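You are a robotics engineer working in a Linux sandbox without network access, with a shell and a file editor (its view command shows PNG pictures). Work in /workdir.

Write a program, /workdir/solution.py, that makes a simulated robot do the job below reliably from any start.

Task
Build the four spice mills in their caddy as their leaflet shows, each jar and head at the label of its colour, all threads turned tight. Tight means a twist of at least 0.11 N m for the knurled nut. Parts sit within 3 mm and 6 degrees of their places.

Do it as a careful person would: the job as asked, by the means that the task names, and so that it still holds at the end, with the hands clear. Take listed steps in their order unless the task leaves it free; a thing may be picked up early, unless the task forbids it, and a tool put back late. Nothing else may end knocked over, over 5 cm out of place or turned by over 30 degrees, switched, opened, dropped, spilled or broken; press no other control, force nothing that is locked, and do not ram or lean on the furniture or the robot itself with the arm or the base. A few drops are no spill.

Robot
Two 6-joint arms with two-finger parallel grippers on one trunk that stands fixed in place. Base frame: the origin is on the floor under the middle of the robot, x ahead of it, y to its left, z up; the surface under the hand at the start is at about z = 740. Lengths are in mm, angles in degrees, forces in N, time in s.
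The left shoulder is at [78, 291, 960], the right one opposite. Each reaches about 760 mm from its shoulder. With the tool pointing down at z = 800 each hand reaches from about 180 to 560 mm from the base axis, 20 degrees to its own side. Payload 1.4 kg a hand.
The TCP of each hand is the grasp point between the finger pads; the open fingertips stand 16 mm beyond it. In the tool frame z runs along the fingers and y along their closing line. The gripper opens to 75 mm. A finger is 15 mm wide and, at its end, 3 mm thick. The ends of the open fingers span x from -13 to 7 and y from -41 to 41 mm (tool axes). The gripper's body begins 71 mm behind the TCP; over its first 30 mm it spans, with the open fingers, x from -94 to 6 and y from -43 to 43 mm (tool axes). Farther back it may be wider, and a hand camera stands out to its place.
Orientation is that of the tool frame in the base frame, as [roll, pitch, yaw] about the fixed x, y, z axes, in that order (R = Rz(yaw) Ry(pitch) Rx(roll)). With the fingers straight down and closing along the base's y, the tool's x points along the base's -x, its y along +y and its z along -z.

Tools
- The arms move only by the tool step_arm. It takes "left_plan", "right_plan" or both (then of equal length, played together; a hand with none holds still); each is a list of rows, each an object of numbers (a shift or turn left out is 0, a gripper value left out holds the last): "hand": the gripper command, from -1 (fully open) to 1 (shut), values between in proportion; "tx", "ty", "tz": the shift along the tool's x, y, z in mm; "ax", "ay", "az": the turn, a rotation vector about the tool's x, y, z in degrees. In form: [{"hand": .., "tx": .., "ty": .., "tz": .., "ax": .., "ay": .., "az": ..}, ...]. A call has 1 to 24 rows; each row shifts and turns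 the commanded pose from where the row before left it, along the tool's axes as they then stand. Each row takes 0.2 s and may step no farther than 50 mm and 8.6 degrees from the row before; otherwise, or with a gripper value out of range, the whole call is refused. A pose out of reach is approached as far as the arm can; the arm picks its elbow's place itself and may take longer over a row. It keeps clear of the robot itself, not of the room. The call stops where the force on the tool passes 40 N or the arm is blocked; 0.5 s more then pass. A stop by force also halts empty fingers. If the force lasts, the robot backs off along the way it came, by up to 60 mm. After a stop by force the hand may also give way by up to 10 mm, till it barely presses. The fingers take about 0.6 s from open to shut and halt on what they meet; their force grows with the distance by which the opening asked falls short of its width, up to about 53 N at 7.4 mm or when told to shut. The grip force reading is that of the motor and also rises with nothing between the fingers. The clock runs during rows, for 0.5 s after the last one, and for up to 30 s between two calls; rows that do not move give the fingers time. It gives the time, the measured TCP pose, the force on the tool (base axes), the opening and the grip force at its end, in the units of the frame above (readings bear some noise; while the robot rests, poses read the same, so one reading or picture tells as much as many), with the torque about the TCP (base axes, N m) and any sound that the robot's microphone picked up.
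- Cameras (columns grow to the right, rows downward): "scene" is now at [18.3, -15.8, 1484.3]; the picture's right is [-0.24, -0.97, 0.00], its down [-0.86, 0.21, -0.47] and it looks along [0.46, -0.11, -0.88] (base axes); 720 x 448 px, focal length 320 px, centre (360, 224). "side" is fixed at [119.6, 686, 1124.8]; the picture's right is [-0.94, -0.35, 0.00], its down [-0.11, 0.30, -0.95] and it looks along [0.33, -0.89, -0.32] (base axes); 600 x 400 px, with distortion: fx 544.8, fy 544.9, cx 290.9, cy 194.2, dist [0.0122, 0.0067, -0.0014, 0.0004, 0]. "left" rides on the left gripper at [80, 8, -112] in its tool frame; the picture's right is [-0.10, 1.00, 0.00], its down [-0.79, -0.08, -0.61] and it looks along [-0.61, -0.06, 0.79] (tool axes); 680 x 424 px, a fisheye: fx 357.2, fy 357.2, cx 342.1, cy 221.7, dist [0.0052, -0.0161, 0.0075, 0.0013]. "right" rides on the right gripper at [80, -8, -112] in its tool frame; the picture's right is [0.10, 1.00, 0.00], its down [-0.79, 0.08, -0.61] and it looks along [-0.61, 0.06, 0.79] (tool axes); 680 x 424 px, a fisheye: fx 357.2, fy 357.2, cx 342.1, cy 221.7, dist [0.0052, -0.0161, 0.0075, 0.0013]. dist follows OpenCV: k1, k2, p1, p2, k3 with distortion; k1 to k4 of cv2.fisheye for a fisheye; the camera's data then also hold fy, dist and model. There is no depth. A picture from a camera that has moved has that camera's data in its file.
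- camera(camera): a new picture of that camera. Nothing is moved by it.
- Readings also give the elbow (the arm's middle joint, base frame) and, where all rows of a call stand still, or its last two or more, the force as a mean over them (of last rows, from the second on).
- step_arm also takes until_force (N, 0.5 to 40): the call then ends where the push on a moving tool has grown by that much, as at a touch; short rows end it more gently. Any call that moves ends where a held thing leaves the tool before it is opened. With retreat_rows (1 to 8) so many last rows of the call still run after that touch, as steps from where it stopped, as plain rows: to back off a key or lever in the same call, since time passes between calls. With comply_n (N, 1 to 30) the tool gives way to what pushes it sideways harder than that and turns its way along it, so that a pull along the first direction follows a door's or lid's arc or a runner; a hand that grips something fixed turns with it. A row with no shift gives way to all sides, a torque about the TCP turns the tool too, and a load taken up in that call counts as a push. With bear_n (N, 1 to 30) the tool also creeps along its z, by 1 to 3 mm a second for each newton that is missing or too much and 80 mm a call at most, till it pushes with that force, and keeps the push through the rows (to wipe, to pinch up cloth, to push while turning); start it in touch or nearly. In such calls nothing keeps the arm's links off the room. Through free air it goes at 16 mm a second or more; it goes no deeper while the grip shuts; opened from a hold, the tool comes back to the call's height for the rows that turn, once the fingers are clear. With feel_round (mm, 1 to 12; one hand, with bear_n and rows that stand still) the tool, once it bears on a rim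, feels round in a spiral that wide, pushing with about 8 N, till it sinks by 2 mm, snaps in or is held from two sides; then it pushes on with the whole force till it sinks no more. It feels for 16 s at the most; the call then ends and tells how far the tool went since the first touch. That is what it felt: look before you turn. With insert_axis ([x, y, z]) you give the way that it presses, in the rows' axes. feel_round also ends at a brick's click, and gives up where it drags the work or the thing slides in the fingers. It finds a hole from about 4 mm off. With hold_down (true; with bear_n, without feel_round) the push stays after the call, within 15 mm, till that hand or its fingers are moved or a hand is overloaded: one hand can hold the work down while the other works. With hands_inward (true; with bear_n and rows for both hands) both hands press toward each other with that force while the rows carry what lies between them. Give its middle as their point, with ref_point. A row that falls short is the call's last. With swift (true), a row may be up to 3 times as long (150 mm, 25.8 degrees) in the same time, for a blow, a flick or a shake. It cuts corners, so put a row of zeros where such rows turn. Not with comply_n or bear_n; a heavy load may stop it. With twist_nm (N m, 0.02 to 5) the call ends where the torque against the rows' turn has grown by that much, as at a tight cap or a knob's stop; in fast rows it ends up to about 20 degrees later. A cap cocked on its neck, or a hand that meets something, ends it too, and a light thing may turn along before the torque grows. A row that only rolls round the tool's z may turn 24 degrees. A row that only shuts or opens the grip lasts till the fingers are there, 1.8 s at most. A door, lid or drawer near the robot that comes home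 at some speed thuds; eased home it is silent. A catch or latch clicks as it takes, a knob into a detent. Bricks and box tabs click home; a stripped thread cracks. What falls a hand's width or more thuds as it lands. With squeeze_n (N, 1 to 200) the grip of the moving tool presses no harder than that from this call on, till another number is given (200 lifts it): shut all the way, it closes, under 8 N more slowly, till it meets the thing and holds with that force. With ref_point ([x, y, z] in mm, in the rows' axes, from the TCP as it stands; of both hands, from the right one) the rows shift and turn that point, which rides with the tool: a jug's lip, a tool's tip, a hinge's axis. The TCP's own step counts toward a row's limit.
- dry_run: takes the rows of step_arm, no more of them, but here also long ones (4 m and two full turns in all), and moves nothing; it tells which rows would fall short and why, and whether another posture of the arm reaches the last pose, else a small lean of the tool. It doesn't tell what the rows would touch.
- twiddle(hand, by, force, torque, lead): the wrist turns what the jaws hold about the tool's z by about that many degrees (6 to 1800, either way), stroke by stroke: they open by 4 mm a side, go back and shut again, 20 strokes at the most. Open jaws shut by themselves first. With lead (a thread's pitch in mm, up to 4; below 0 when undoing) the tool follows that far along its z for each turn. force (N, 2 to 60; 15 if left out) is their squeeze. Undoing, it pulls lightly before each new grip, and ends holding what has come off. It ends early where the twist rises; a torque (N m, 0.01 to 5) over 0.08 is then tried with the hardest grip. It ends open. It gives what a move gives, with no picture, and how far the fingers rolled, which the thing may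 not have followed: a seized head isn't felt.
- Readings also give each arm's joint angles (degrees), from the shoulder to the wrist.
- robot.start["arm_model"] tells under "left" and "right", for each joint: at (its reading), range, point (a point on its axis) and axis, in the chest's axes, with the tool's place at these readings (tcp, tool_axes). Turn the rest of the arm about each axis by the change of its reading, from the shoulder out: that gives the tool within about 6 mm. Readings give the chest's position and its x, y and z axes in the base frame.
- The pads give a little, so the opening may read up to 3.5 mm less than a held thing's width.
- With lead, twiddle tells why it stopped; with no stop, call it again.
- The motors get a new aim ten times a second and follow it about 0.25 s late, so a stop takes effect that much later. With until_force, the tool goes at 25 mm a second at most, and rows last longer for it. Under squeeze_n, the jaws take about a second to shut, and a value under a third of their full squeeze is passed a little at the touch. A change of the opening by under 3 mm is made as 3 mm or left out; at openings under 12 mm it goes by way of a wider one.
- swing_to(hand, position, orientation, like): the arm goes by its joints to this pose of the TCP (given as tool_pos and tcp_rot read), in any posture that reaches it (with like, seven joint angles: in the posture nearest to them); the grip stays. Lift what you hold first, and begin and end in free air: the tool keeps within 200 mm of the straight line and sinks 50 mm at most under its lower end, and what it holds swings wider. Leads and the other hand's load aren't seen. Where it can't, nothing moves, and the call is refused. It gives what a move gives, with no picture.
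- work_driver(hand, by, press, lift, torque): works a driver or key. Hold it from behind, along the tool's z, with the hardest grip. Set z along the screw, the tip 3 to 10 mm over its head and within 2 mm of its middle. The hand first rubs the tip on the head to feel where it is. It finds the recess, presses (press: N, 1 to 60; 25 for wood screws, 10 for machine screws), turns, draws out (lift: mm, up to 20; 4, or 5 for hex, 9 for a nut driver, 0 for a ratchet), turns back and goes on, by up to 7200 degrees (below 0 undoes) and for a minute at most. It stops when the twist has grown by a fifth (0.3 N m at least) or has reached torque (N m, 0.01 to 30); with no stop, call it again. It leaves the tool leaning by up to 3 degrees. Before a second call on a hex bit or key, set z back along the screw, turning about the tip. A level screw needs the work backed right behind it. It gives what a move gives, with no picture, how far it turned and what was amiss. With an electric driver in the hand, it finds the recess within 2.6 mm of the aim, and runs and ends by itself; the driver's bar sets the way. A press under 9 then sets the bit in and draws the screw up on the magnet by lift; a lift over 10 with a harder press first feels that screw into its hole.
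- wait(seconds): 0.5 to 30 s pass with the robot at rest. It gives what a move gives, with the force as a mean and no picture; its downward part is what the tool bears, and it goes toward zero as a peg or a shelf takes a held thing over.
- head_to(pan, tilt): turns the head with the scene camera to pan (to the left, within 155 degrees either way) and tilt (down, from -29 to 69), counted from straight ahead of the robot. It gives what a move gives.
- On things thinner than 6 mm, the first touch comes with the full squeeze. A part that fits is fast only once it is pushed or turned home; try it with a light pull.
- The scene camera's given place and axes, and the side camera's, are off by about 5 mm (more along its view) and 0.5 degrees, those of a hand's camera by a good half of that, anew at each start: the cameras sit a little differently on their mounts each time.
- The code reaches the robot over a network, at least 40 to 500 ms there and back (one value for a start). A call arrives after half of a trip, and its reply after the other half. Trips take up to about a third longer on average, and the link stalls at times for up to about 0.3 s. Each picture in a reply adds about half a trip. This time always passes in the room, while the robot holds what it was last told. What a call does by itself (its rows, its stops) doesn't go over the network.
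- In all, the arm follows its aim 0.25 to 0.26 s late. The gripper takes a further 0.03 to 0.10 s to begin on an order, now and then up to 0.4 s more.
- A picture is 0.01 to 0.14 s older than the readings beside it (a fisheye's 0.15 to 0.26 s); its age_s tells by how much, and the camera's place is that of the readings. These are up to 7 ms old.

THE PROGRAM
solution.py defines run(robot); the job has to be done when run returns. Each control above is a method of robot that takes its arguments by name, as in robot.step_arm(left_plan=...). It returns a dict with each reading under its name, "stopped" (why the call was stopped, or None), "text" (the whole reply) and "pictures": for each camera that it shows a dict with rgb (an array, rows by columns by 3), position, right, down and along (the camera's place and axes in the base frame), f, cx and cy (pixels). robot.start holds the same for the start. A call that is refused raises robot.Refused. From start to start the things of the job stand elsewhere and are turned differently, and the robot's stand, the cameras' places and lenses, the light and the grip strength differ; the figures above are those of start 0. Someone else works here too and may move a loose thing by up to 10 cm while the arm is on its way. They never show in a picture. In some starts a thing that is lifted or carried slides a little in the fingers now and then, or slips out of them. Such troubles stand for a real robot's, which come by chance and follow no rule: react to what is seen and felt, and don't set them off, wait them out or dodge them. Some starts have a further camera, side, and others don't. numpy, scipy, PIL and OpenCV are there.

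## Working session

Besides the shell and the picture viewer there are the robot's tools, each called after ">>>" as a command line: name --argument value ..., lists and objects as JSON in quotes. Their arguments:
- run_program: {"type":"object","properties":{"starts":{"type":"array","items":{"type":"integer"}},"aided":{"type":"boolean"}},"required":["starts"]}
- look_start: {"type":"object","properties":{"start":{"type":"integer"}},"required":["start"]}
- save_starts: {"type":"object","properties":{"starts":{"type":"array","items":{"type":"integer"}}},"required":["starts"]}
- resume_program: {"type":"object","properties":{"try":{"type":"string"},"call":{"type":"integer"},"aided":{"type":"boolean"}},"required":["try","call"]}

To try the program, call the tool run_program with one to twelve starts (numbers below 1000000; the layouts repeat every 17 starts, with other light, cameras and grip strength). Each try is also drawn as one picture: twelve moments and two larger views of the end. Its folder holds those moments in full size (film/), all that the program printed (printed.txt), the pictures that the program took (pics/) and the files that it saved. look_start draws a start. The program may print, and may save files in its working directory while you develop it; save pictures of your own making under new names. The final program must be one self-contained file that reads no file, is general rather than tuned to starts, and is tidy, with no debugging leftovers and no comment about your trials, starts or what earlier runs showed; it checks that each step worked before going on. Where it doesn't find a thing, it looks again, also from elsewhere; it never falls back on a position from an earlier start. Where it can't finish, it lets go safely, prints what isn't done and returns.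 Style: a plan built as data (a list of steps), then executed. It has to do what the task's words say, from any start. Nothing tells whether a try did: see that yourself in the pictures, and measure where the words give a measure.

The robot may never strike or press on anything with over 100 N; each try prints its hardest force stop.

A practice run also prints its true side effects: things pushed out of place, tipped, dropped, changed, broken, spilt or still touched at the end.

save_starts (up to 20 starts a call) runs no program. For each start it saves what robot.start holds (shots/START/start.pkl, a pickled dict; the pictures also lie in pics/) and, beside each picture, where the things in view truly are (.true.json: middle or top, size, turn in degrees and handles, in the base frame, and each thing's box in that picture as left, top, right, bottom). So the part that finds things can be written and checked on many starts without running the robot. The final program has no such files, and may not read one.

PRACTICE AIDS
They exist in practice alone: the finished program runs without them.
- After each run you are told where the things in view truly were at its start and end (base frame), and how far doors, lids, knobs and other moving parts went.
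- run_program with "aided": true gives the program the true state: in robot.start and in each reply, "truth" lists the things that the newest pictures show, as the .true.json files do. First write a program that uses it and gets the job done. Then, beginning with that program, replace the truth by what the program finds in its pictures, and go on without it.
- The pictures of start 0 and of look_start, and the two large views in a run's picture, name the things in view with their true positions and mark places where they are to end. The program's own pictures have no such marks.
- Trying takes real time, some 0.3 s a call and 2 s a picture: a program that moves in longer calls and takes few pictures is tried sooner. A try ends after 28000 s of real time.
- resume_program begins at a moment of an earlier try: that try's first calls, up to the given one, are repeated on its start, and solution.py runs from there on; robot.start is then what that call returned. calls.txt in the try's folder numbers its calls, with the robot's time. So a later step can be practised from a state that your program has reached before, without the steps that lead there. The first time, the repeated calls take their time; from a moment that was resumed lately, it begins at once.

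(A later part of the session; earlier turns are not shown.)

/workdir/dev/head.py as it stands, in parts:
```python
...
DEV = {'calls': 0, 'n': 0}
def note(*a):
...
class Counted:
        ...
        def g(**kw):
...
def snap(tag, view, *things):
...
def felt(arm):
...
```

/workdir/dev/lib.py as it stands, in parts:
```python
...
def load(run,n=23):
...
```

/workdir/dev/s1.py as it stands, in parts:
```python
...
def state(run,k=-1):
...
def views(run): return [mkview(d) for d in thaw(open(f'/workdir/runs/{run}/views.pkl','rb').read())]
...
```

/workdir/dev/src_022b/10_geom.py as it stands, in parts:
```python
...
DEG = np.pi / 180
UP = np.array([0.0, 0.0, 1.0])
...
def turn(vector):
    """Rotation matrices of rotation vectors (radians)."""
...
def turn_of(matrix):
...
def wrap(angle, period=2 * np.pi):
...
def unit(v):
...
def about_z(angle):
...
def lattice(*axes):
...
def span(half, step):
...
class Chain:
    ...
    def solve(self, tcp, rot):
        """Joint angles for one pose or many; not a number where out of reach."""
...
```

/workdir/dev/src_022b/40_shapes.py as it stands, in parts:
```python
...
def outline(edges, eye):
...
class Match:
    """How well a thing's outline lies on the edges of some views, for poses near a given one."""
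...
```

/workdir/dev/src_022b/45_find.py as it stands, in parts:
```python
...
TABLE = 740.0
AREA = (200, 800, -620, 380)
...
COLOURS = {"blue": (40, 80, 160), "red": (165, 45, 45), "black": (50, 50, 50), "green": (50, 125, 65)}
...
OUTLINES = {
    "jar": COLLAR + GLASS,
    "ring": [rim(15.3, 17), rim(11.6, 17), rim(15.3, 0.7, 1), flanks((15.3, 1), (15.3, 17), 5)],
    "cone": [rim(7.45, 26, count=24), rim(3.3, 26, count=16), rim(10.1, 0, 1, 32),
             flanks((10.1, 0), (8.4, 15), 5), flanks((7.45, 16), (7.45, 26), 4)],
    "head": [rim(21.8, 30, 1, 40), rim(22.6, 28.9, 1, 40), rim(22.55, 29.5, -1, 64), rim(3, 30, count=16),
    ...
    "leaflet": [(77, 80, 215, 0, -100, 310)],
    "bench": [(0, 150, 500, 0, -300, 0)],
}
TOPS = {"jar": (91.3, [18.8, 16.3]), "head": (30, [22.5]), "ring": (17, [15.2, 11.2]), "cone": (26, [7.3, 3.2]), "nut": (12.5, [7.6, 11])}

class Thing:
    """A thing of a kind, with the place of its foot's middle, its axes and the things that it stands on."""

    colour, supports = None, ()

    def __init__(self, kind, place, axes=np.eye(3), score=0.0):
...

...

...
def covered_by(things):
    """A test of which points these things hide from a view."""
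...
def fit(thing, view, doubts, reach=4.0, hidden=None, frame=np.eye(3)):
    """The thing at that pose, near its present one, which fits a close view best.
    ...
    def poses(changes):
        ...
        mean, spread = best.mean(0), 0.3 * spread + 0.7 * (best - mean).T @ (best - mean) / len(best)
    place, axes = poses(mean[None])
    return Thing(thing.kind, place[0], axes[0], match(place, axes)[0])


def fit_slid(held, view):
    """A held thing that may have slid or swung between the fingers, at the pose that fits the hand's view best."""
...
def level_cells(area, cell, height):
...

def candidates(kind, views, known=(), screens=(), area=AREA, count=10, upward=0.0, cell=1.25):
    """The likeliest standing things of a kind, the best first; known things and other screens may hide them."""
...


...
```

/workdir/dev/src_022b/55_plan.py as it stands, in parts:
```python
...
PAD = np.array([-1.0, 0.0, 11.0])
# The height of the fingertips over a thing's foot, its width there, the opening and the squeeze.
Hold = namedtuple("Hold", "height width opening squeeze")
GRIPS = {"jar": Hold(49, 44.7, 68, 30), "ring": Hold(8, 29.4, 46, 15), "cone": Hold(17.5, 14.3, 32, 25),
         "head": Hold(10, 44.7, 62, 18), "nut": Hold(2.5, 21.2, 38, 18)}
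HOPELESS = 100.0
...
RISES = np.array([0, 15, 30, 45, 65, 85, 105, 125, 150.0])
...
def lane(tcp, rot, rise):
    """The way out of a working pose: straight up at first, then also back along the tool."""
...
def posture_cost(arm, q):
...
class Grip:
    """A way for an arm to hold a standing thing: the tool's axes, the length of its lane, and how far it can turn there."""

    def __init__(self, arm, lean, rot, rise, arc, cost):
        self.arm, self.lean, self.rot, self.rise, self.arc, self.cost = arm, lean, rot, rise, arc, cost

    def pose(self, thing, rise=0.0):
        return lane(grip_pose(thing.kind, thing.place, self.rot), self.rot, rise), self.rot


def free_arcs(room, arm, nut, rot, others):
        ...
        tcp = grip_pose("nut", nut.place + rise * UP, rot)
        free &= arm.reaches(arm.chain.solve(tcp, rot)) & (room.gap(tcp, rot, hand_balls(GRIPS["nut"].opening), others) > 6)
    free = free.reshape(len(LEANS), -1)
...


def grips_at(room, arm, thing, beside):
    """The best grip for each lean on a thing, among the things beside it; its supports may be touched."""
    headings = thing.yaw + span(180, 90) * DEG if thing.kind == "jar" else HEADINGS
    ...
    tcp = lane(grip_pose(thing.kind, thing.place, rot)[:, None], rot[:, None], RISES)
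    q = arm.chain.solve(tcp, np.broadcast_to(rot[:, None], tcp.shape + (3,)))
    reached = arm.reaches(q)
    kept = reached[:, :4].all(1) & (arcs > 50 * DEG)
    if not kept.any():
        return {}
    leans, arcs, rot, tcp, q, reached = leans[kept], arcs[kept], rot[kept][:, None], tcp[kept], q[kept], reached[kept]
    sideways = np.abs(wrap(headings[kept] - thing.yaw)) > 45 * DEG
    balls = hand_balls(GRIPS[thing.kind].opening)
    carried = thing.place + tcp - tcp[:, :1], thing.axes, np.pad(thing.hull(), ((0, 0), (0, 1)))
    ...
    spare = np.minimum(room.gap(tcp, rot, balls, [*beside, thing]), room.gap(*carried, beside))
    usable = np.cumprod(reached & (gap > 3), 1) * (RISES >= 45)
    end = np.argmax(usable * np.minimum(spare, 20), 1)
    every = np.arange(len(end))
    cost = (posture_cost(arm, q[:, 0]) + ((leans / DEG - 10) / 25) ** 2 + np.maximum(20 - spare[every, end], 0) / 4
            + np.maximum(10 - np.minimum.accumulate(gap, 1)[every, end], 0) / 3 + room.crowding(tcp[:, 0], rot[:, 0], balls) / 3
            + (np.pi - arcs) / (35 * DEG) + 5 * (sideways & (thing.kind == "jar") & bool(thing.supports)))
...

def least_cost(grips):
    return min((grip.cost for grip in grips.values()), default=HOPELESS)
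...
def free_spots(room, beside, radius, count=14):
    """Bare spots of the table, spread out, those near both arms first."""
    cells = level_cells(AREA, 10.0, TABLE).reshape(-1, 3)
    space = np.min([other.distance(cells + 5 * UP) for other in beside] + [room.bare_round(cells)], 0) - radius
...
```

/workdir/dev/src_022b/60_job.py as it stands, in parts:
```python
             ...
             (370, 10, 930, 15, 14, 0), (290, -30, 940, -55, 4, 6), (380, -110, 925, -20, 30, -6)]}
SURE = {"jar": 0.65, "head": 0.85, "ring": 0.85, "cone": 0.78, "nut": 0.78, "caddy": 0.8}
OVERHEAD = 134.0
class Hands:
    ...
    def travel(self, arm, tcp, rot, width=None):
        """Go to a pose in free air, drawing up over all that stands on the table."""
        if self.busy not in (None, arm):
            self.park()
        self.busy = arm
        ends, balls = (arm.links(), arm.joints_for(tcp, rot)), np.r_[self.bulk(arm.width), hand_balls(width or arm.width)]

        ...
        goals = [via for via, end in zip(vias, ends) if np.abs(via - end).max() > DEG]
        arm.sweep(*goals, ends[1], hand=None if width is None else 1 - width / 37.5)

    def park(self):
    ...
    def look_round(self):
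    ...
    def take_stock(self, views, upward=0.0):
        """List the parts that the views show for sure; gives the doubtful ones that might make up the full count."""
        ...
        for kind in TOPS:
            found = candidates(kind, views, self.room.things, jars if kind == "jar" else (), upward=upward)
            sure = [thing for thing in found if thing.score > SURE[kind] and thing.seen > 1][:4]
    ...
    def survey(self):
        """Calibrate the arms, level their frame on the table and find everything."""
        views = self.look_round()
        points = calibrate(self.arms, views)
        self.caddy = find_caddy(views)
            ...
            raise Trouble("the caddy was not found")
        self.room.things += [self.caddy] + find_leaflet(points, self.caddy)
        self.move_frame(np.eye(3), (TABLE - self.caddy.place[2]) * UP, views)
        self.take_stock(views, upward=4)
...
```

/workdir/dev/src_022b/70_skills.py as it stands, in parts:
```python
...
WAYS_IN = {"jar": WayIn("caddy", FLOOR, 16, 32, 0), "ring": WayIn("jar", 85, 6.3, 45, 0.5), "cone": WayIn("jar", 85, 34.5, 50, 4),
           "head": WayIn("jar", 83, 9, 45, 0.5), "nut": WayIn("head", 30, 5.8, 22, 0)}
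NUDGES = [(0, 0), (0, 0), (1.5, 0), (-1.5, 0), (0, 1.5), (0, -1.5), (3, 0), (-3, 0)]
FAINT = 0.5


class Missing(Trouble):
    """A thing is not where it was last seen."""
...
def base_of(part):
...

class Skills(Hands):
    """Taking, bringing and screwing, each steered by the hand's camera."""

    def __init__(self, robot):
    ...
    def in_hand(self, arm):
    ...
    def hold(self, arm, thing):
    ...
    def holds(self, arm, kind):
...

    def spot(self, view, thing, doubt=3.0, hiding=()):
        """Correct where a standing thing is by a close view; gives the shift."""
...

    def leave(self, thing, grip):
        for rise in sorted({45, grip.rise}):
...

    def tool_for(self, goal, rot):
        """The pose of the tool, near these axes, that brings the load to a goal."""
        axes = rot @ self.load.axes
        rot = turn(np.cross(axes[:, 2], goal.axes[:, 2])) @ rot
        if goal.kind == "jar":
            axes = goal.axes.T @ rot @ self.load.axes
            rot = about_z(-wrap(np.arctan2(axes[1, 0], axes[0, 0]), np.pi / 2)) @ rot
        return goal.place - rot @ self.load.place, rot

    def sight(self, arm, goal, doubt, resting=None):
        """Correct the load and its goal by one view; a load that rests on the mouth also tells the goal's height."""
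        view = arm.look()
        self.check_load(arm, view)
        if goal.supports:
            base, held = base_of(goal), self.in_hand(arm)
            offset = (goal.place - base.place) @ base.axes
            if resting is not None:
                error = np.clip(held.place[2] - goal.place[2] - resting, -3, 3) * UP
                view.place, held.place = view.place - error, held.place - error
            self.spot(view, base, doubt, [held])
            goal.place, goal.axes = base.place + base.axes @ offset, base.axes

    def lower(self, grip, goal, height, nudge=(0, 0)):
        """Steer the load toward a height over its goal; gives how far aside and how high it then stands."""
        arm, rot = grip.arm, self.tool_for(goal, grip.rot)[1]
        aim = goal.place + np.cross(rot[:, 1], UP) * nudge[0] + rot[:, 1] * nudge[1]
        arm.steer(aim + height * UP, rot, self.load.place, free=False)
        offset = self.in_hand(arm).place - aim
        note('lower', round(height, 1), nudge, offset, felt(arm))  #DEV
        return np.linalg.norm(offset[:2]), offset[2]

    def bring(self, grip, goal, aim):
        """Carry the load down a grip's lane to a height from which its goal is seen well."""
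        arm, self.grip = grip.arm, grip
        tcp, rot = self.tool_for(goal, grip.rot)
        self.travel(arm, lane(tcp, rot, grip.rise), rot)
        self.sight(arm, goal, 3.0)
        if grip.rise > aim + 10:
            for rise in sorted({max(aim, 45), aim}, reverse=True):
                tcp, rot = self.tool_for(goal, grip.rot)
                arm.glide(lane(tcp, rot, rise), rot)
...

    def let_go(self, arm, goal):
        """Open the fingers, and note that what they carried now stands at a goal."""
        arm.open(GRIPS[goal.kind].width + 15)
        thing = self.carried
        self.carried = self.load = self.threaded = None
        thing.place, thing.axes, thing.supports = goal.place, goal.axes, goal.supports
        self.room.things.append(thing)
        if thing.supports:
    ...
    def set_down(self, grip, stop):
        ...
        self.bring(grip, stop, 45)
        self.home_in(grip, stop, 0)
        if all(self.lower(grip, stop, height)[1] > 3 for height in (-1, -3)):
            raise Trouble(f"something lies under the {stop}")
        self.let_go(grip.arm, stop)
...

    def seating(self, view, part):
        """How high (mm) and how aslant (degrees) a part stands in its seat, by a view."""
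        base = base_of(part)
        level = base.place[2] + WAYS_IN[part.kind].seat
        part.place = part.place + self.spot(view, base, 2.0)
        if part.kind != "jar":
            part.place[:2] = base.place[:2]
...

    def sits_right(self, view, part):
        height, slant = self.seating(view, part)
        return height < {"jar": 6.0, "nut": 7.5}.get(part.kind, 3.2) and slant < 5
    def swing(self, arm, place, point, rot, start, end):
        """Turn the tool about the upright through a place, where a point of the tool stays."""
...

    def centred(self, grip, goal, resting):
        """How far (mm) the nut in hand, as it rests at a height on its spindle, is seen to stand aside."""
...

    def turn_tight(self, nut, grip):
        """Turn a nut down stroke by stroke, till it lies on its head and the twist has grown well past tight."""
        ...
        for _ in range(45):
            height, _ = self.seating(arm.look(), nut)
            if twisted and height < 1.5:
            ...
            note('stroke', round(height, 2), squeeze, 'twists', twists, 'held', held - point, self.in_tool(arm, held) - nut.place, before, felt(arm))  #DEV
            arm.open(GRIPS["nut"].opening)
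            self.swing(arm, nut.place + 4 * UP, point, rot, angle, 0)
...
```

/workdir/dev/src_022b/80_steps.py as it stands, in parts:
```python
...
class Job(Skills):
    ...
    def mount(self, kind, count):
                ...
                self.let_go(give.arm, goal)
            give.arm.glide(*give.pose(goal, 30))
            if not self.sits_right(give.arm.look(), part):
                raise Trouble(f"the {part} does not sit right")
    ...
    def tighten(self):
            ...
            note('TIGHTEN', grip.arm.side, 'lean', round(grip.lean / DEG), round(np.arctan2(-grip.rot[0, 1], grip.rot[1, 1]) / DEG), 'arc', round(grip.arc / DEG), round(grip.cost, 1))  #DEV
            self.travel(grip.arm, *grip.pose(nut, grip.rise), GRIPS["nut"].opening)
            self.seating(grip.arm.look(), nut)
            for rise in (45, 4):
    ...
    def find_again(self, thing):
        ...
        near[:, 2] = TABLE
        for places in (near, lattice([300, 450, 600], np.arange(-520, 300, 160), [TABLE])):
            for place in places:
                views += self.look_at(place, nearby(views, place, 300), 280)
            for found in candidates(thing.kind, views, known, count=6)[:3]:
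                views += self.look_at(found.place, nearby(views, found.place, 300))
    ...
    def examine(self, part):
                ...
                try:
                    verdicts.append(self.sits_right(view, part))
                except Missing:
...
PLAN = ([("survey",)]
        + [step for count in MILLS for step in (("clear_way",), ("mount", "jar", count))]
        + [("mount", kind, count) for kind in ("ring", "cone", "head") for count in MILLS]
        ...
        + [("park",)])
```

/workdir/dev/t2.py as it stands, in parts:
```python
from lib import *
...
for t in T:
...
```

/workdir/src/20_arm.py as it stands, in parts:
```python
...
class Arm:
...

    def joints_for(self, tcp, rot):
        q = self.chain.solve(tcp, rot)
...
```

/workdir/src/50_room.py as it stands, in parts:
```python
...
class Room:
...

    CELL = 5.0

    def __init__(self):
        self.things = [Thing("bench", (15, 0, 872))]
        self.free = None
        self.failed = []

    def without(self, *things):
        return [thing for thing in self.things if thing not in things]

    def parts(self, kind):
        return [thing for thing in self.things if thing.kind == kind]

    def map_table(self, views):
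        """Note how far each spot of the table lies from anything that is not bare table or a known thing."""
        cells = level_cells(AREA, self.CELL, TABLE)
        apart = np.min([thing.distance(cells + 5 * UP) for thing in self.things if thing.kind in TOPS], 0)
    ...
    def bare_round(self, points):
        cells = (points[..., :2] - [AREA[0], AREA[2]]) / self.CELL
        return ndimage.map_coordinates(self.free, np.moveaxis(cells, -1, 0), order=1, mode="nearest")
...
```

```bash
cd /workdir/dev; python t2.py 022_start21 right 556 614 | cut -c1-200 | sed 's/ q \[[^]]*\]//' | awk 'NR<16 || NR%3==0'
```

```text
557 8 dq [-0.4 -4.7 -3.4  8.3 -0.3 -0.2] lag [-0.5 -2.  -1.   1.  -1.1 -0.9] used [-0.4 -1.9 -1.2  1.2 -1.  -0.8] 1
558 5 dq [-0.6 -1.7 -1.8  3.7  0.  -0.5] lag [-0.5 -1.9 -1.2  1.1 -1.1 -0.9] used [-0.5 -2.  -1.1  1.1 -1.  -0.8] 1
560 31 dq [ 54.2  16.3 -51.   11.7  20.3  99. ] lag [-0.   1.5 -1.   1.   0.8  0.8] used [ 0.4  1.4 -1.2  1.1  0.7  0.6] 0
562 5 dq [-0.7  0.5  6.2 -5.5 -0.5  0.3] lag [-0.5  0.7 -0.2 -0.8 -1.   0.5] used [-0.5  1.4  0.5 -1.1 -1.1  0.6] 1
564 7 dq [-0.1 -1.4  6.8 -6.4  0.4 -0.6] lag [-0.6 -2.5  1.  -1.7  0.7 -0.7] used [-0.5 -2.1  0.2 -0.9  0.8 -0.9] 0
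566 5 dq [-0.1 -0.2  0.3 -0.2  0.  -0.4] lag [-0.5 -2.3  0.5 -1.4  0.7 -1. ] used [-0.6 -2.5  0.2 -0.9  0.7 -0.9] 0
567 6 dq [-0.1 -0.   0.4 -0.6  0.   0.5] lag [-0.4 -2.3  0.7 -1.4  0.7  1. ] used [-0.5 -2.3  0.2 -0.9  0.7  0.6] 0
568 6 dq [-0.  -0.1  0.1 -0.1  0.   1.2] lag [-0.4 -2.2  0.8 -1.5  0.7  0.7] used [-0.4 -2.3  0.2 -0.9  0.7  0.6] 0
569 12 dq [ 0.  -0.   1.9 -2.   0.  -0. ] lag [-0.4 -2.2  0.7 -1.3  0.7  0.9] used [-0.4 -2.2  0.2 -0.9  0.7  0.6] 0
570 7 dq [-0.   0.   0.3 -0.3  0.   0.1] lag [-0.4 -2.2  1.  -1.6  0.7  0.9] used [-0.4 -2.2  0.2 -0.9  0.7  0.6] 0
571 5 dq [ 0.4 -0.3 -2.5  2.8 -0.7 -1.1] lag [ 0.4 -2.1 -1.   0.8 -0.8 -0.9] used [ 0.4 -2.1 -1.3  1.2 -1.  -0.9] 0
573 6 dq [ 0.   0.  -0.  -0.2 -0.1 -0.4] lag [ 0.4  1.8 -1.5  1.1 -0.7 -1. ] used [ 0.4  1.1 -1.3  0.8 -0.8 -0.9] 0
574 9 dq [ 0.   0.  -0.3 -0.   0.  -0.7] lag [ 0.3  1.8 -1.3  1.1 -0.7 -0.9] used [ 0.4  1.1 -1.5  1.1 -0.7 -0.9] 0
575 11 dq [ 0.   0.5 -0.2  0.3 -0.  -0.7] lag [ 0.3  1.6 -1.1  1.1 -0.7 -0.6] used [ 0.3  1.1 -1.3  1.2 -0.7 -0.9] 0
576 13 dq [ 0.   1.2 -0.7  0.3 -0.  -0.1] lag [ 0.3  1.6 -1.1  0.8 -0.6 -0.5] used [ 0.3  1.1 -1.3  1.1 -0.7 -0.6] 0
580 6 dq [-0.  -0.2  0.4 -0.6 -0.1  0. ] lag [-0.3 -2.   0.6 -1.5 -0.7  0.6] used [-0.4 -2.2  0.2 -0.9 -0.8  0.6] 0
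583 5 dq [ 0.4 -0.1 -3.2  3.6  0.6  0.1] lag [ 0.4  1.7 -1.4  1.3  0.8  0.6] used [ 0.4  1.1 -1.3  1.2  0.8  0.7] 0
587 12 dq [ 0.   0.5 -0.1  0.3 -0.1 -1. ] lag [ 0.3  1.8 -0.4  0.5  0.7 -0.5] used [ 0.3  1.1 -0.6  0.7  0.6 -0.9] 0
591 6 dq [ 0.   0.2 -0.1 -0.1 -0.5 -0.1] lag [ 0.3 -2.   1.3 -1.9 -0.8 -0.7] used [ 0.3 -1.8  0.2 -0.9 -1.  -0.8] 0
594 8 dq [-0.   0.   0.3 -0.8 -0.  -0.4] lag [ 0.2 -1.9  1.5 -1.9 -0.8 -0.7] used [ 0.2 -1.9  0.2 -0.9 -0.8 -0.9] 0
598 9 dq [-0.1  0.3 -0.5  0.4  0.  -0.7] lag [-0.4  1.7 -0.9  0.9  0.8 -1. ] used [-0.5  1.1 -1.4  1.3  0.8 -0.9] 0
601 12 dq [-0.   1.2 -1.7 -0.   0.1  0. ] lag [-0.3  1.9 -0.9  0.6  0.7  0.5] used [-0.3  1.1 -1.3  0.5  0.8  0.6] 0
605 6 dq [ 0.  -0.6  0.6 -0.9  0.1 -0.9] lag [ 0.4 -2.3  0.2 -1.3 -0.8 -0.8] used [ 0.4 -2.9  0.2 -0.9 -0.7 -0.9] 0
608 4 dq [-0.6  0.8 -4.1  4.8  0.5  1.9] lag [-0.4  1.8 -1.7  1.4  0.9  0.6] used [-0.5  1.1 -1.3  1.2  0.8  0.6] 0
612 15 dq [-0.1  2.4 -2.1  0.7 -0.   0.1] lag [-0.3  0.8  0.   0.4  0.7  0.8] used [-0.4  1.1 -1.3  1.   0.6  0.6] 0
```

```bash
cd /workdir; python - <<'EOF'
def edit(p, *pairs):
    s=open(p).read()
    for a,b in pairs:
        assert s.count(a)==1, (p, a, s.count(a))
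        s=s.replace(a,b)
    open(p,'w').write(s)

edit('src/20_arm.py',
('''    def joints_for(self''','''    def serves(self, tcp, rot):
        """Which poses the arm reaches with some degrees and millimetres to spare."""
        farther = tcp + 8 * unit(tcp - self.chain.points[1])
        return self.reaches(self.chain.solve(tcp, rot)) & self.reaches(self.chain.solve(farther, rot), 1.5)

    def joints_for(self'''))

edit('src/45_find.py',
('''    "bench": [(0, 150, 500, 0, -300, 0)],
''','''    "bench": [(0, 150, 500, 0, -300, 0)],
    "wall": [(150, 150, 700, 0, -100, 900)],
'''),
('''    colour, supports = None, ()
''','''    colour, supports, seen = None, (), 0
'''),
('''    place, axes = poses(mean[None])
    return Thing(thing.kind, place[0], axes[0], match(place, axes)[0])
''','''    place, axes = poses(mean[None])
    found = Thing(thing.kind, place[0], axes[0], match(place, axes)[0])
    found.seen = len(match.terms)
    return found
'''),
('''def candidates(kind, views, known=(), screens=(), area=AREA, count=10''','''def candidates(kind, views, area, known, screens=(), count=10'''))

edit('src/50_room.py',
('''    CELL = 5.0

    def __init__(self):
        self.things = [Thing("bench", (15, 0, 872))]
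        self.free = None
        self.failed = []
''','''    CELL = 5.0
    # Seen from the caddy: the work area, and the place and heading of what bounds it behind, left and right.
    BAY = (-240, 235, -430, 470)
    WALLS = [(255, -70, 0), (760, 500, 90), (680, -640, -90)]

    def __init__(self):
        self.things = [Thing("bench", (15, 0, 872))]
        self.area, self.free, self.failed = AREA, None, []

    def furnish(self, caddy, points):
        """Take in the caddy, its leaflet and the bay round them."""
        walls = [Thing("wall", caddy.place + caddy.axes @ [x, y, 0], caddy.axes @ about_z(yaw * DEG)) for x, y, yaw in self.WALLS]
        self.things += [caddy, *find_leaflet(points, caddy), *walls]
        self.area = np.repeat(caddy.place[:2], 2) + self.BAY
'''),
('level_cells(AREA, self.CELL, TABLE)','level_cells(self.area, self.CELL, TABLE)'),
('[AREA[0], AREA[2]]','self.area[::2]'))

edit('src/55_plan.py',
('level_cells(AREA, 10.0, TABLE)','level_cells(room.area, 10.0, TABLE)'),
('free &= arm.reaches(arm.chain.solve(tcp, rot)) &','free &= arm.serves(tcp, rot) &'),
('''    q = arm.chain.solve(tcp, np.broadcast_to(rot[:, None], tcp.shape + (3,)))
    reached = arm.reaches(q)
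''','''    reached = arm.serves(tcp, np.broadcast_to(rot[:, None], tcp.shape + (3,)))
'''),
('''leans, arcs, rot, tcp, q, reached = leans[kept], arcs[kept], rot[kept][:, None], tcp[kept], q[kept], reached[kept]''',
 '''leans, arcs, rot, tcp, reached = leans[kept], arcs[kept], rot[kept][:, None], tcp[kept], reached[kept]'''),
('''    cost = (posture_cost(arm, q[:, 0]) + ((leans / DEG - 10) / 25) ** 2 + np.maximum(20 - spare[every, end], 0) / 4
''','''    cost = (posture_cost(arm, arm.chain.solve(tcp[:, 0], rot[:, 0])) + (1 + screwed) * ((leans / DEG - 10) / 25) ** 2
            + np.maximum(20 - spare[every, end], 0) / 4
'''))

edit('src/60_job.py',
('''        if self.busy not in (None, arm):
            self.park()
        self.busy = arm
''','''        if self.busy is not arm:
            self.park()
            arm.anchor()
        self.busy = arm
'''),
('''        arm.sweep(*goals, ends[1], hand=None if width is None else 1 - width / 37.5)
''','''        arm.sweep(*goals, ends[1], hand=None if width is None else 1 - width / 37.5)
'''),
('found = candidates(kind, views, self.room.things, jars','found = candidates(kind, views, self.room.area, self.room.things, jars'),
('''        views = self.look_round()
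        points''','''        self.park()
        self.room, views = Room(), self.look_round()
        points'''),
('''        self.room.things += [self.caddy] + find_leaflet(points, self.caddy)
''','''        self.room.furnish(self.caddy, points)
'''))
EOF
cd dev; cat > s2.py <<'EOF'
from s1 import *
from multiprocessing import Pool
def upgrade(j,run=None):
    for a in j.arms.values(): a.friction,a.mass=np.ones(6),0.0
    parts=[t for t in j.room.things if t.kind in TOPS]; L=[t for t in j.room.things if t.kind=='leaflet']
    j.room.things=j.room.things[:1]; f=f'/workdir/runs/{run}/points.pkl'
    j.room.furnish(j.caddy,pickle.load(open(f,'rb')) if os.path.exists(f) else np.zeros((0,3)))
    if not os.path.exists(f): j.room.things+=L
    j.room.things+=parts
    old=j.room.free; C=level_cells(j.room.area,5.,TABLE); j.room.free=ndimage.map_coordinates(old,np.moveaxis((C[...,:2]-[200,-620])/5,-1,0),order=1,mode='nearest')
    j.room.failed=[]; j.grip=j.carried=j.threaded=j.unchecked=None
    return j
def f(run):
    j=upgrade(state(run),run); V=views(run); DEV['stdout']=False; out=[]
    globals()['note']=lambda kind,l: out.append(f"{kind} {[s for _,s,_ in l]}")
    j.take_stock(V); return run[9:]+' '+' '.join(out)
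if __name__=='__main__':
    R=[r.split('/')[-2] for r in sorted(glob.glob('/workdir/runs/011_start*/points.pkl'))]
    import lib
    for run in R:
        j=upgrade(state(run),run); V=views(run); out=[]
        lib.note=lambda kind,l: out.append(f"{kind} {' '.join(f'{s:.2f}' for _,s,_ in l[2:6])} |")
        j.take_stock(V); print(run[9:],*out,flush=True)
EOF
time python s2.py
```

```text
0 jar 1.12 1.06 0.28 0.26 | head 1.49 1.37 0.54 0.51 | ring 1.58 1.51 0.48 0.46 | cone 1.21 1.18 0.32 0.22 | nut 0.97 0.97 0.41 0.38 |
1 jar 0.96 0.96 0.30 0.25 | head 1.33 1.25 0.48 0.46 | ring 1.52 1.47 0.44 0.44 | cone 1.08 1.02 0.32 0.32 | nut 1.08 1.01 0.42 0.40 |
10 jar 1.03 0.86 0.24 0.24 | head 1.12 1.07 0.50 0.48 | ring 1.53 1.41 0.55 0.54 | cone 1.11 0.84 0.31 0.27 | nut 1.35 1.27 0.40 0.37 |
11 jar 1.13 1.01 0.30 0.22 | head 1.45 1.43 0.58 0.49 | ring 1.58 1.44 0.51 0.49 | cone 1.14 0.76 0.29 0.28 | nut 1.24 1.05 0.48 0.47 |
13 jar 1.17 1.02 0.25 0.23 | head 1.42 1.21 0.54 0.53 | ring 1.64 1.58 0.50 0.43 | cone 1.22 1.10 0.45 0.28 | nut 1.27 1.22 0.44 0.44 |
16 jar 0.84 0.82 0.26 0.25 | head 1.34 1.27 0.39 0.37 | ring 1.55 1.39 0.43 0.39 | cone 1.21 1.19 0.42 0.39 | nut 1.12 0.79 0.35 0.34 |
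2 jar 1.15 1.06 0.22 0.20 | head 1.25 1.19 0.49 0.45 | ring 1.65 1.58 0.49 0.45 | cone 1.18 0.95 0.40 0.35 | nut 1.14 1.10 0.45 0.37 |
3 jar 1.04 0.88 0.24 0.24 | head 1.44 0.93 0.49 0.39 | ring 1.13 1.09 0.50 0.45 | cone 1.26 1.25 0.33 0.31 | nut 1.32 1.31 0.40 0.39 |
5 jar 1.13 1.01 0.24 0.23 | head 1.24 1.17 0.55 0.49 | ring 1.45 1.42 0.44 0.43 | cone 1.12 0.98 0.31 0.30 | nut 1.14 1.00 0.46 0.42 |
7 jar 1.00 0.89 0.27 0.22 | head 1.33 1.21 0.49 0.47 | ring 1.80 1.62 0.46 0.44 | cone 0.84 0.84 0.32 0.31 | nut 1.14 1.08 0.41 0.41 |
real	3m8.845s
user	3m8.071s
sys	0m0.267s
```

```bash
cd /workdir; cat > dev/ed.py <<'EOF'
def edit(p, *pairs):
    p='/workdir/src/'+p; s=open(p).read()
    for a,b in pairs:
        assert s.count(a)==1, (p, a, s.count(a))
        s=s.replace(a,b)
    open(p,'w').write(s)
def between(p, a, b, new):
    p='/workdir/src/'+p; s=open(p).read()
    assert s.count(a)==1, (a, s.count(a)); i=s.index(a); k=s.index(b,i+1) if b else len(s)
    open(p,'w').write(s[:i]+new+s[k:])
EOF
cd dev; python - <<'EOF'
from ed import *
edit('60_job.py', ('SURE = {"jar": 0.65, "head": 0.85, "ring": 0.85, "cone": 0.78, "nut": 0.78, "caddy": 0.8}','SURE = {"jar": 0.55, "head": 0.78, "ring": 0.78, "cone": 0.62, "nut": 0.66, "caddy": 0.8}'))
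edit('55_plan.py', ('"nut": Hold(2.5, 21.2, 38, 18)}','"nut": Hold(2.5, 21.2, 38, 30)}'))
F='70_skills.py'
edit(F, ('''FAINT = 0.5
''','''FAINT, ABSENT = 0.5, 0.3
# How far off (mm) a thing may be at the first view of it, at the second and at the last.
ROUGH, NEAR, FINE = 4.0, 2.0, 1.0
ASKEW = 12 * DEG
'''),
('''

class Skills(''','''

def mouth_of(goal):
    return goal.place + (WAYS_IN[goal.kind].mouth if goal.supports else 0.0) * UP


class Skills('''))
between(F,'    def spot(','    def leave(','''    def locate(self, view, thing, doubt, hiding=()):
        turning = {"jar": 1.0, "caddy": 0.15}.get(thing.kind, 0.0) * min(doubt, 3)
        hidden = covered_by([*self.room.without(thing), *hiding])
        found = fit(thing, view, (doubt, doubt, min(doubt, 2), 0, 0, turning), 2 + 2 * doubt, hidden)
        note('spot', thing, found.place - thing.place, round(wrap(found.yaw - thing.yaw, np.pi / 6) / DEG, 1), round(found.score, 2))  #DEV
        snap(f'spot {thing.kind} {found.score:.2f}', view, found, *hiding)  #DEV
        return found

    def spot(self, view, thing, doubt, hiding=()):
        """Correct where a standing thing is by a close view; gives the shift. The first view has to show it well."""
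        found = self.locate(view, thing, doubt, hiding)
        if doubt == ROUGH and not found.seen:
            raise Trouble(f"the {thing} is out of sight")
        if found.seen and found.score < (FAINT if doubt == ROUGH else ABSENT):
            raise Missing(thing)
        if found.score < FAINT:
            return np.zeros(3)
        shift = found.place - thing.place
        thing.place, thing.axes = found.place, found.axes
        return shift

    def check_neighbours(self, view, thing, shift):
        """Make sure that the loose things round a thing still stand where they did, or seem shifted as it does."""
        shifts = lattice(span(5, 1), span(5, 1), [0])
        scores = []  #DEV
        for other in self.room.without(thing):
            if other.kind in TOPS and not other.supports and np.linalg.norm(other.place - view.place) < 300:
                match = Match(OUTLINES[other.kind], [view], other.place, other.axes, covered_by(self.room.without(other)))
                whole = len(outline(OUTLINES[other.kind], (view.place - other.place) @ other.axes)[0])
                if match.count > 0.8 * whole:
                    score = match(other.place + np.r_[shifts, shifts + shift], other.axes).max()
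                    scores.append((other.kind, round(float(score), 2)))  #DEV
                    if score < 0.4:
                        snap(f'neighbour {other.kind} {score:.2f}', view, other)  #DEV
                        raise Missing(other)
        note('neighbours', scores)  #DEV

    def check_load(self, arm, view, doubt):
        """Correct how the load sits in the fingers by a view."""
        held, play = self.in_hand(arm), max(0.6 * doubt, 0.9)
        if not self.holds(arm, held.kind):
            snap(f'lost {held.kind}', view, held)  #DEV
            raise Trouble(f"the {held} has slipped out")
        found = fit(held, view, (play, 0.4, play, 0.4, 1.5 + play / 2, 0), 2 + play, frame=view.tool)
        if found.score < 0.85:
            found = max(found, fit_slid(held, view), key=lambda thing: thing.score)
        note('load', found.kind, (found.place - held.place) @ view.tool, turn_of(view.tool.T @ found.axes @ held.axes.T @ view.tool) / DEG, round(found.score, 2), arm.width)  #DEV
        snap(f'load {found.kind} {found.score:.2f}', view, found)  #DEV
        self.hold(arm, found)

    def take(self, thing, grip):
        """Go down a grip's lane, shut the fingers on a thing and lift it."""
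        arm, hold, self.grip = grip.arm, GRIPS[thing.kind], grip
        self.travel(arm, *grip.pose(thing, grip.rise), grip.opening)
        view, yaw = arm.look(), thing.yaw
        self.check_neighbours(view, thing, self.spot(view, thing, ROUGH))
        if thing.kind == "jar":
            grip.rot = about_z(thing.yaw - yaw) @ grip.rot
        if grip.rise > 45:
            arm.glide(*grip.pose(thing, 45))
            self.spot(arm.look(), thing, NEAR)
        arm.glide(*grip.pose(thing, 3), free=False)
        self.spot(arm.look(), thing, NEAR)
        tcp, rot = grip.pose(thing, 1)
        arm.settle(tcp + rot @ PAD, rot, PAD, (1.2, 1.2, 1.2, 2, 2, 2.5))
        miss = arm.miss(tcp + rot @ PAD, rot, PAD)
        note('take miss', miss, felt(arm))  #DEV
        if np.linalg.norm(miss[:2]) > 5 or abs(miss[2]) > (10 if thing.kind == "jar" else 4):
            raise Trouble(f"the fingers do not get down to the {thing}")
        arm.shut(hold.squeeze)
        note('shut', felt(arm))  #DEV
        if not self.holds(arm, thing.kind):
            raise Trouble(f"the fingers did not get hold of the {thing}")
        self.hold(arm, thing)
        self.load.place[1], self.carried, arm.mass = 0, thing, hold.mass
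        self.room.things.remove(thing)
        self.leave(thing, grip)
        note('lifted', self.load.place, felt(arm))  #DEV

''')
between(F,'    def tool_for(','    def let_go(','''    def tool_for(self, goal, rot):
        """The pose of the tool, near these axes, that brings the load to a goal."""
        righting = np.cross(rot @ self.load.axes[:, 2], goal.axes[:, 2])
        rot = turn(unit(righting) * min(np.linalg.norm(righting), ASKEW)) @ rot
        if goal.kind == "jar":
            axes = goal.axes.T @ rot @ self.load.axes
            rot = about_z(-wrap(np.arctan2(axes[1, 0], axes[0, 0]), np.pi / 2)) @ rot
        return goal.place - rot @ self.load.place, rot

    def sight(self, grip, goal, doubt):
        """Correct the load and its goal by a new view, and give that view."""
        view = grip.arm.look()
        self.check_load(grip.arm, view, doubt)
        if goal.supports:
            if (grip.rot @ self.load.axes)[2, 2] < np.cos(ASKEW):
                raise Trouble(f"the {self.carried} has swung in the fingers")
            base = base_of(goal)
            offset = (goal.place - base.place) @ base.axes
            self.spot(view, base, doubt, [self.in_hand(grip.arm)])
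            goal.place, goal.axes = base.place + base.axes @ offset, base.axes
        return view

    def lower(self, grip, goal, height, nudge=(0, 0)):
        """Steer the load toward a height over the mouth of its goal; gives how far aside and how high it then stands."""
        arm, rot = grip.arm, self.tool_for(goal, grip.rot)[1]
        aim = mouth_of(goal) + np.cross(rot[:, 1], UP) * nudge[0] + rot[:, 1] * nudge[1]
        arm.steer(aim + height * UP, rot, self.load.place, free=self.in_hand(arm).place[2] > aim[2] + 1.5)
        offset = self.in_hand(arm).place - aim
        note('lower', round(height, 1), nudge, offset, felt(arm))  #DEV
        return np.linalg.norm(offset[:2]), offset[2]

    def bring(self, grip, goal, aim):
        """Carry the load down a grip's lane to a height from which its goal is seen well."""
        arm, self.grip = grip.arm, grip
        tcp, rot = self.tool_for(goal, grip.rot)
        self.travel(arm, lane(tcp, rot, grip.rise), rot)
        self.sight(grip, goal, ROUGH)
        if grip.rise > aim + 10:
            for rise in sorted({max(aim, 45), aim}, reverse=True):
                tcp, rot = self.tool_for(goal, grip.rot)
                arm.glide(lane(tcp, rot, rise), rot)
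            self.sight(grip, goal, NEAR)

    def home_in(self, grip, goal, nudge=(0, 0)):
        """Bring the load to just over the mouth of its goal, correcting its aim as it sinks."""
        tcp, rot = self.tool_for(goal, grip.rot)
        grip.arm.glide(tcp + mouth_of(goal) - goal.place + 7 * UP, rot, 4, free=False)
        self.sight(grip, goal, FINE)
        for wanted, near in ((4.5, 0.8), (3, 0.8), (2.5, 1.3), (2.5, 1.8), (2.5, 0)):
            aside, height = self.lower(grip, goal, wanted, nudge)
            if aside < near and height < 6:
                break

    def enters(self, grip, goal, nudge):
        """Come down gently on the mouth of a goal; tells whether the load went in."""
        self.home_in(grip, goal, nudge)
        for depth in (5.5, 7.5):
            aside, height = self.lower(grip, goal, -depth, nudge)
            if aside > 4 or height < max(-4.5, 2.8 - WAYS_IN[goal.kind].mouth):
                return aside <= 4
        return False

    def insert(self, grip, goal):
        """Bring the load through its mouth down to its seat, aiming anew where it is held up."""
        way = WAYS_IN[goal.kind]
        self.bring(grip, goal, way.aim)
        if not any(self.enters(grip, goal, nudge) for nudge in NUDGES):
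            raise Trouble(f"the {goal} does not go in")
        for push in (0, 2, 4, None):
            height = self.in_hand(grip.arm).place[2] - goal.place[2] - way.release
            note('seated', self.in_hand(grip.arm).place - goal.place, felt(grip.arm))  #DEV
            if height < (4 if push is None else 2.5):
                return
            if push is not None:
                tcp, rot = self.tool_for(goal, grip.rot)
                grip.arm.glide(tcp + (way.release - push) * UP, rot, 3, free=False)
        raise Trouble(f"the {goal} sticks on its way in")

''')
edit(F, ('''        self.carried = self.load = self.threaded = None
        thing.place''','''        self.carried, self.load, self.threaded, arm.mass = None, None, None, 0.0
        thing.place'''),
('''        self.home_in(grip, stop, 0)
        if all(self.lower(grip, stop, height)[1] > 3 for height in (-1, -3)):
''','''        self.home_in(grip, stop)
        self.lower(grip, stop, -1)
        if self.lower(grip, stop, -3)[1] > 5:
'''),
('''        level = base.place[2] + WAYS_IN[part.kind].seat
        part.place = part.place + self.spot(view, base, 2.0)
''','''        part.place = part.place + self.spot(view, base, doubt)
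        level = base.place[2] + WAYS_IN[part.kind].seat
'''),
('def seating(self, view, part):','def seating(self, view, part, doubt):'),
('''    def sits_right(self, view, part):
        height, slant = self.seating(view, part)''','''    def sits_right(self, view, part, doubt):
        height, slant = self.seating(view, part, doubt)'''),
('self.seating(arm.look(), nut)','self.seating(arm.look(), nut, NEAR)'))
between(F,'    def centred(','    def turn_tight(','''    def is_fast(self, grip, goal):
        """Pull lightly at the nut in hand; it is fast if the head stays put in the hand's view as the hand rises."""
        arm, head = grip.arm, base_of(goal)
        before = self.sight(grip, goal, NEAR).project(goal.place)
        note('nut offset', self.in_hand(arm).place - goal.place)  #DEV
        tcp, rot = arm.pose()
        for pull in (5, 8, 11, 14):
            arm.glide(tcp + pull * UP, rot, 2, free=False)
            if arm.pose()[0][2] > tcp[2] + 3:
                break
        view = arm.look()
        after = view.project(self.locate(view, head, NEAR, [self.in_hand(arm)]).place + goal.place - head.place)
        note('pull', pull, arm.pose()[0] - tcp, 'moved', after - before, 'if loose', view.project(goal.place) - before, felt(arm))  #DEV
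        if np.linalg.norm(after - before) > np.linalg.norm(after - view.project(goal.place)):
            return False
        arm.glide(tcp - UP, rot, 2, free=False)
        return True

    def start_thread(self, grip, goal):
        """Set the nut in hand on its spindle and give it a first turn, aiming anew till it is fast."""
        arm = grip.arm
        self.bring(grip, goal, WAYS_IN["nut"].aim)
        for nudge in NUDGES:
            self.home_in(grip, goal, nudge)
            self.threaded = goal
            for depth in (2.5, 4.5):
                self.lower(grip, goal, -depth, nudge)
            rot, point = self.tool_for(goal, grip.rot)[1], self.load.place
            top = np.r_[self.in_hand(arm).place[:2], mouth_of(goal)[2]]
            self.swing(arm, top - 4.5 * UP, point, rot, 0, -grip.arc)
            note('first turn', self.in_hand(arm).place - goal.place, felt(arm))  #DEV
            if self.is_fast(grip, goal):
                self.let_go(arm, goal)
            self.swing(arm, top + 5 * UP, point, rot, -grip.arc, 0)
            self.threaded = None
            if not self.carried:
                return
        raise Trouble("the nut does not take its thread")

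''')
edit(F, ('''        thing.place, thing.axes, thing.supports = goal.place, goal.axes, goal.supports
''','''        thing.place, thing.axes, thing.supports = mouth_of(goal) if goal.kind == "nut" else goal.place, goal.axes, goal.supports
'''))
edit('55_plan.py', ('''# The height of the fingertips over a thing's foot, its width there, the opening and the squeeze.
Hold = namedtuple("Hold", "height width opening squeeze")
GRIPS = {"jar": Hold(49, 44.7, 68, 30), "ring": Hold(8, 29.4, 46, 15), "cone": Hold(17.5, 14.3, 32, 25),
         "head": Hold(10, 44.7, 62, 18), "nut": Hold(2.5, 21.2, 38, 30)}''','''# The height of the fingertips over a thing's foot, its width there, the opening, the squeeze and its mass (kg).
Hold = namedtuple("Hold", "height width opening squeeze mass")
GRIPS = {"jar": Hold(49, 44.7, 68, 30, 0.2), "ring": Hold(8, 29.4, 46, 15, 0.01), "cone": Hold(17.5, 14.3, 32, 25, 0.01),
         "head": Hold(10, 44.7, 62, 18, 0.03), "nut": Hold(2.5, 21.2, 38, 30, 0.01)}'''))
F='80_steps.py'
edit(F, ('''            give.arm.glide(*give.pose(goal, 30))
            if not self.sits_right(give.arm.look(), part):''','''            give.arm.glide(*give.pose(goal, 30))
            if not self.sits_right(give.arm.look(), part, NEAR):'''),
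('self.seating(grip.arm.look(), nut)','self.seating(grip.arm.look(), nut, ROUGH)'),
('self.sits_right(view, part))','self.sits_right(view, part, ROUGH))'),
('self.carried = self.load = self.threaded = None','self.carried, self.load, self.threaded, arm.mass = None, None, None, 0.0'),
('candidates(thing.kind, views, known, count=6)','candidates(thing.kind, views, self.room.area, known, count=6)'),
('''        for places in (near, lattice([300, 450, 600], np.arange(-520, 300, 160), [TABLE])):
''','''        front, back, right, left = self.room.area
        for places in (near, lattice(np.linspace(front + 70, back - 90, 3), np.linspace(right + 60, left - 60, 6), [TABLE])):
'''))
EOF
cd ..; grep -h "\] load" runs/022_start2[0245]/log.txt runs/022_start26/log.txt | python -c "
import sys,re
for l in sys.stdin:
    v=[float(x) for x in re.findall(r'-?\d+\.\d*',l)]
    if max(map(abs,v[:3]))>2 or max(map(abs,v[3:6]))>4: print(l.strip())
"; grep -h -B2 "left the tool" runs/022_start*/log.txt | grep -v "^--" | grep -v "^\(left\|right\|chest\|head\|time\|stopped\)" | cut -c1-140
```

```text
[120] load jar [ 6.26  0.04 13.74] [-0.04 -1.21 -0.  ] 1.05 44.6
[229] load jar [-0.45  0.01  2.63] [ 0.02  0.52 -0.  ] 1.08 44.6
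[517] load head [-0.85  0.35 -0.32] [ -5.08   0.39 -28.02] 1.62 45.1
[559] load head [ 0.33  0.02 -0.25] [ -2.69   0.38 -28.37] 1.6 44.5
[581] load head [ 0.34  0.01 -0.35] [ -5.22   0.92 -28.  ] 1.4 44.9
[585] load head [ 0.19 -0.02 -0.32] [ -5.36   0.47 -27.97] 1.53 44.9
[1180] TROUBLE the right arm was stopped: stopped in row 24 (right hand): the held thing left the tool; the commanded pose is now the measur
[259] TROUBLE the left arm was stopped: stopped in row 8 (left hand): the held thing left the tool; the commanded pose is now the measured o
[620] TROUBLE the right arm was stopped: stopped in row 12 (right hand): the held thing left the tool; the commanded pose is now the measure
[865] TROUBLE the right arm was stopped: stopped in row 16 (right hand): the held thing left the tool; the commanded pose is now the measure
[203] TROUBLE the left arm was stopped: stopped in row 9 (left hand): the held thing left the tool; the commanded pose is now the measured o
```

```bash
cd /workdir/dev; python - <<'EOF'
from ed import *
F='70_skills.py'
between(F,'        for push in (0, 2, 4, None):','    def let_go(','''        for push in (0, 2, 4):
            if self.in_hand(grip.arm).place[2] > goal.place[2] + way.release + 2.5:
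                tcp, rot = self.tool_for(goal, grip.rot)
                grip.arm.glide(tcp + (way.release - push) * UP, rot, 3, free=False)
                note('seated', self.in_hand(grip.arm).place - goal.place, felt(grip.arm))  #DEV
        if self.in_hand(grip.arm).place[2] > goal.place[2] + way.release + 4:
            raise Trouble(f"the {goal} sticks on its way in")

''')
edit(F,('arm.open(GRIPS[goal.kind].width + 15)','arm.open(min(GRIPS[goal.kind].width + 15, self.grip.opening))'),
('arm.open(GRIPS["nut"].opening)','arm.open(grip.opening)'))
edit('80_steps.py',('grip.rise), GRIPS["nut"].opening)','grip.rise), grip.opening)'))
F='55_plan.py'
edit(F,('''    """A way for an arm to hold a standing thing: the tool's axes, the length of its lane, and how far it can turn there."""

    def __init__(self, arm, lean, rot, rise, arc, cost):
        self.arm, self.lean, self.rot, self.rise, self.arc, self.cost = arm, lean, rot, rise, arc, cost
''','''    """A way for an arm to hold a standing thing: the tool's axes, the length of its lane, and how far it can turn there."""

    def __init__(self, arm, lean, rot, opening, rise, arc, cost):
        self.arm, self.lean, self.rot, self.opening = arm, lean, rot, opening
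        self.rise, self.arc, self.cost = rise, arc, cost
'''),
('def grips_at(room, arm, thing, beside):','def grips_at(room, arm, thing, beside, opening):'),
('''    if not kept.any():
        return {}''','''    if not kept.any():
        return []'''),
('balls = hand_balls(GRIPS[thing.kind].opening)','balls = hand_balls(opening)'),
('"""The best grip for each lean on a thing, among the things beside it; its supports may be touched."""','"""The usable grips on a thing, among the things beside it; its supports may be touched."""'))
between(F,'    usable = np.cumprod(','def least_cost(','''    least = np.minimum.accumulate(gap, 1)
    usable = np.cumprod(reached, 1) * (least > -4) * (spare > 8) * (RISES >= 45)
    cramped = np.maximum(20 - spare, 0) / 4 + np.maximum(10 - least, 0) / 3 + np.maximum(3 - least, 0)
    end = np.where(usable, cramped, np.inf).argmin(1)
    cost = (posture_cost(arm, arm.chain.solve(tcp[:, 0], rot[:, 0])) + (1 + screwed) * ((leans / DEG - 10) / 25) ** 2
            + cramped[np.arange(len(end)), end] + room.crowding(tcp[:, 0], rot[:, 0], balls) / 3 + (np.pi - arcs) / (35 * DEG)
            + 5 * (sideways & (thing.kind == "jar") & bool(thing.supports)) + (GRIPS[thing.kind].opening - opening) / 6)
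    for failed in room.failed:
        cost += 2 * (failed.arm is arm) * (np.linalg.norm(turn_of(rot[:, 0] @ failed.rot.T), axis=1) < 25 * DEG)
    return [Grip(arm, leans[k], rot[k, 0], opening, RISES[end[k]], arcs[k], cost[k]) for k in np.flatnonzero(usable.any(1))]


def grips_on(room, arms, thing, beside):
    """The best grip on a thing for each arm and lean; where room is short, also with the fingers less wide."""
    best = {}
    for opening in (GRIPS[thing.kind].opening, GRIPS[thing.kind].width + 11):
        if least_cost(best) > 6:
            for grip in [grip for arm in arms.values() for grip in grips_at(room, arm, thing, beside, opening)]:
                key = grip.arm.side, grip.lean
                best[key] = min(grip, best.get(key, grip), key=lambda grip: grip.cost)
    return best


''')
EOF
cat > p2.py <<'EOF'
from s2 import *
import lib
def fresh(run):
    j=upgrade(state(run,1 if run[:3]!='011' else -1),run); j.mills={c:[] for c in COLOURS}; j.tight=[]; j.lost=[]
    def take(t,g): j.carried=t; j.room.things.remove(t); out.append(f"{t.kind[0]}{g.arm.side[0].upper()}{g.lean/DEG:.0f}:{g.cost:.0f}")
    def let_go(g,goal):
        t=j.carried; t.place,t.axes,t.supports=goal.place,goal.axes,goal.supports; j.room.things.append(t); out[-1]+=f"/{g.cost:.0f}"+('' if goal.supports else '*')
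        if t.supports: j.mills[goal.colour].append(t)
    j.take=take; j.let_go=lambda *a:0; j.set_down=j.insert=j.start_thread=let_go
    j.seating=lambda *a:(0,0); j.leave=j.travel=j.park=lambda *a:0; j.turn_tight=lambda n,g: out.append(f"T{g.lean/DEG:.0f}/{g.arc/DEG:.0f}")
    for a in j.arms.values(): a.glide=a.look=lambda *a:0
    return j
lib.note=lambda *a:0
for n in sys.argv[1:]:
    out=[]; j=fresh(n if 'start' in n else ('011_start' if int(n)<17 else '022_start')+n); t0=time.time()
    try:
        for s in PLAN[1:]: getattr(j,s[0])(*s[1:])
    except Trouble as e: out.append(f'FAIL {e}')
    print(n,f'{time.time()-t0:.0f}s',*out,flush=True)
EOF
sed -i 's/^for f in sorted(glob.glob(.\/workdir\/src\/\*.py.)): exec.*/&\nexec(open("\/workdir\/dev\/main.py").read())/' lib.py; grep -n "PLAN" ../src/80_steps.py main.py | head -3; (python p2.py 24 22 7 5 0 1 2 19 20 > /tmp/a.txt 2>&1 &  python p2.py 3 10 11 13 16 21 23 25 26 > /tmp/b.txt 2>&1; wait; cat /tmp/a.txt /tmp/b.txt)
```

```text
../src/80_steps.py:241:PLAN = ([("survey",)]
main.py:9:        for job.step in range(first, len(PLAN)):
main.py:11:            note('STEP', job.step, PLAN[job.step], 'robot time', job.arms['right'].reply['time'], 'real', round(_time.time() - t0))
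Still running in the background as job /tmp/bash_jobs.1000/5039778770e0 (pid 7713).
```

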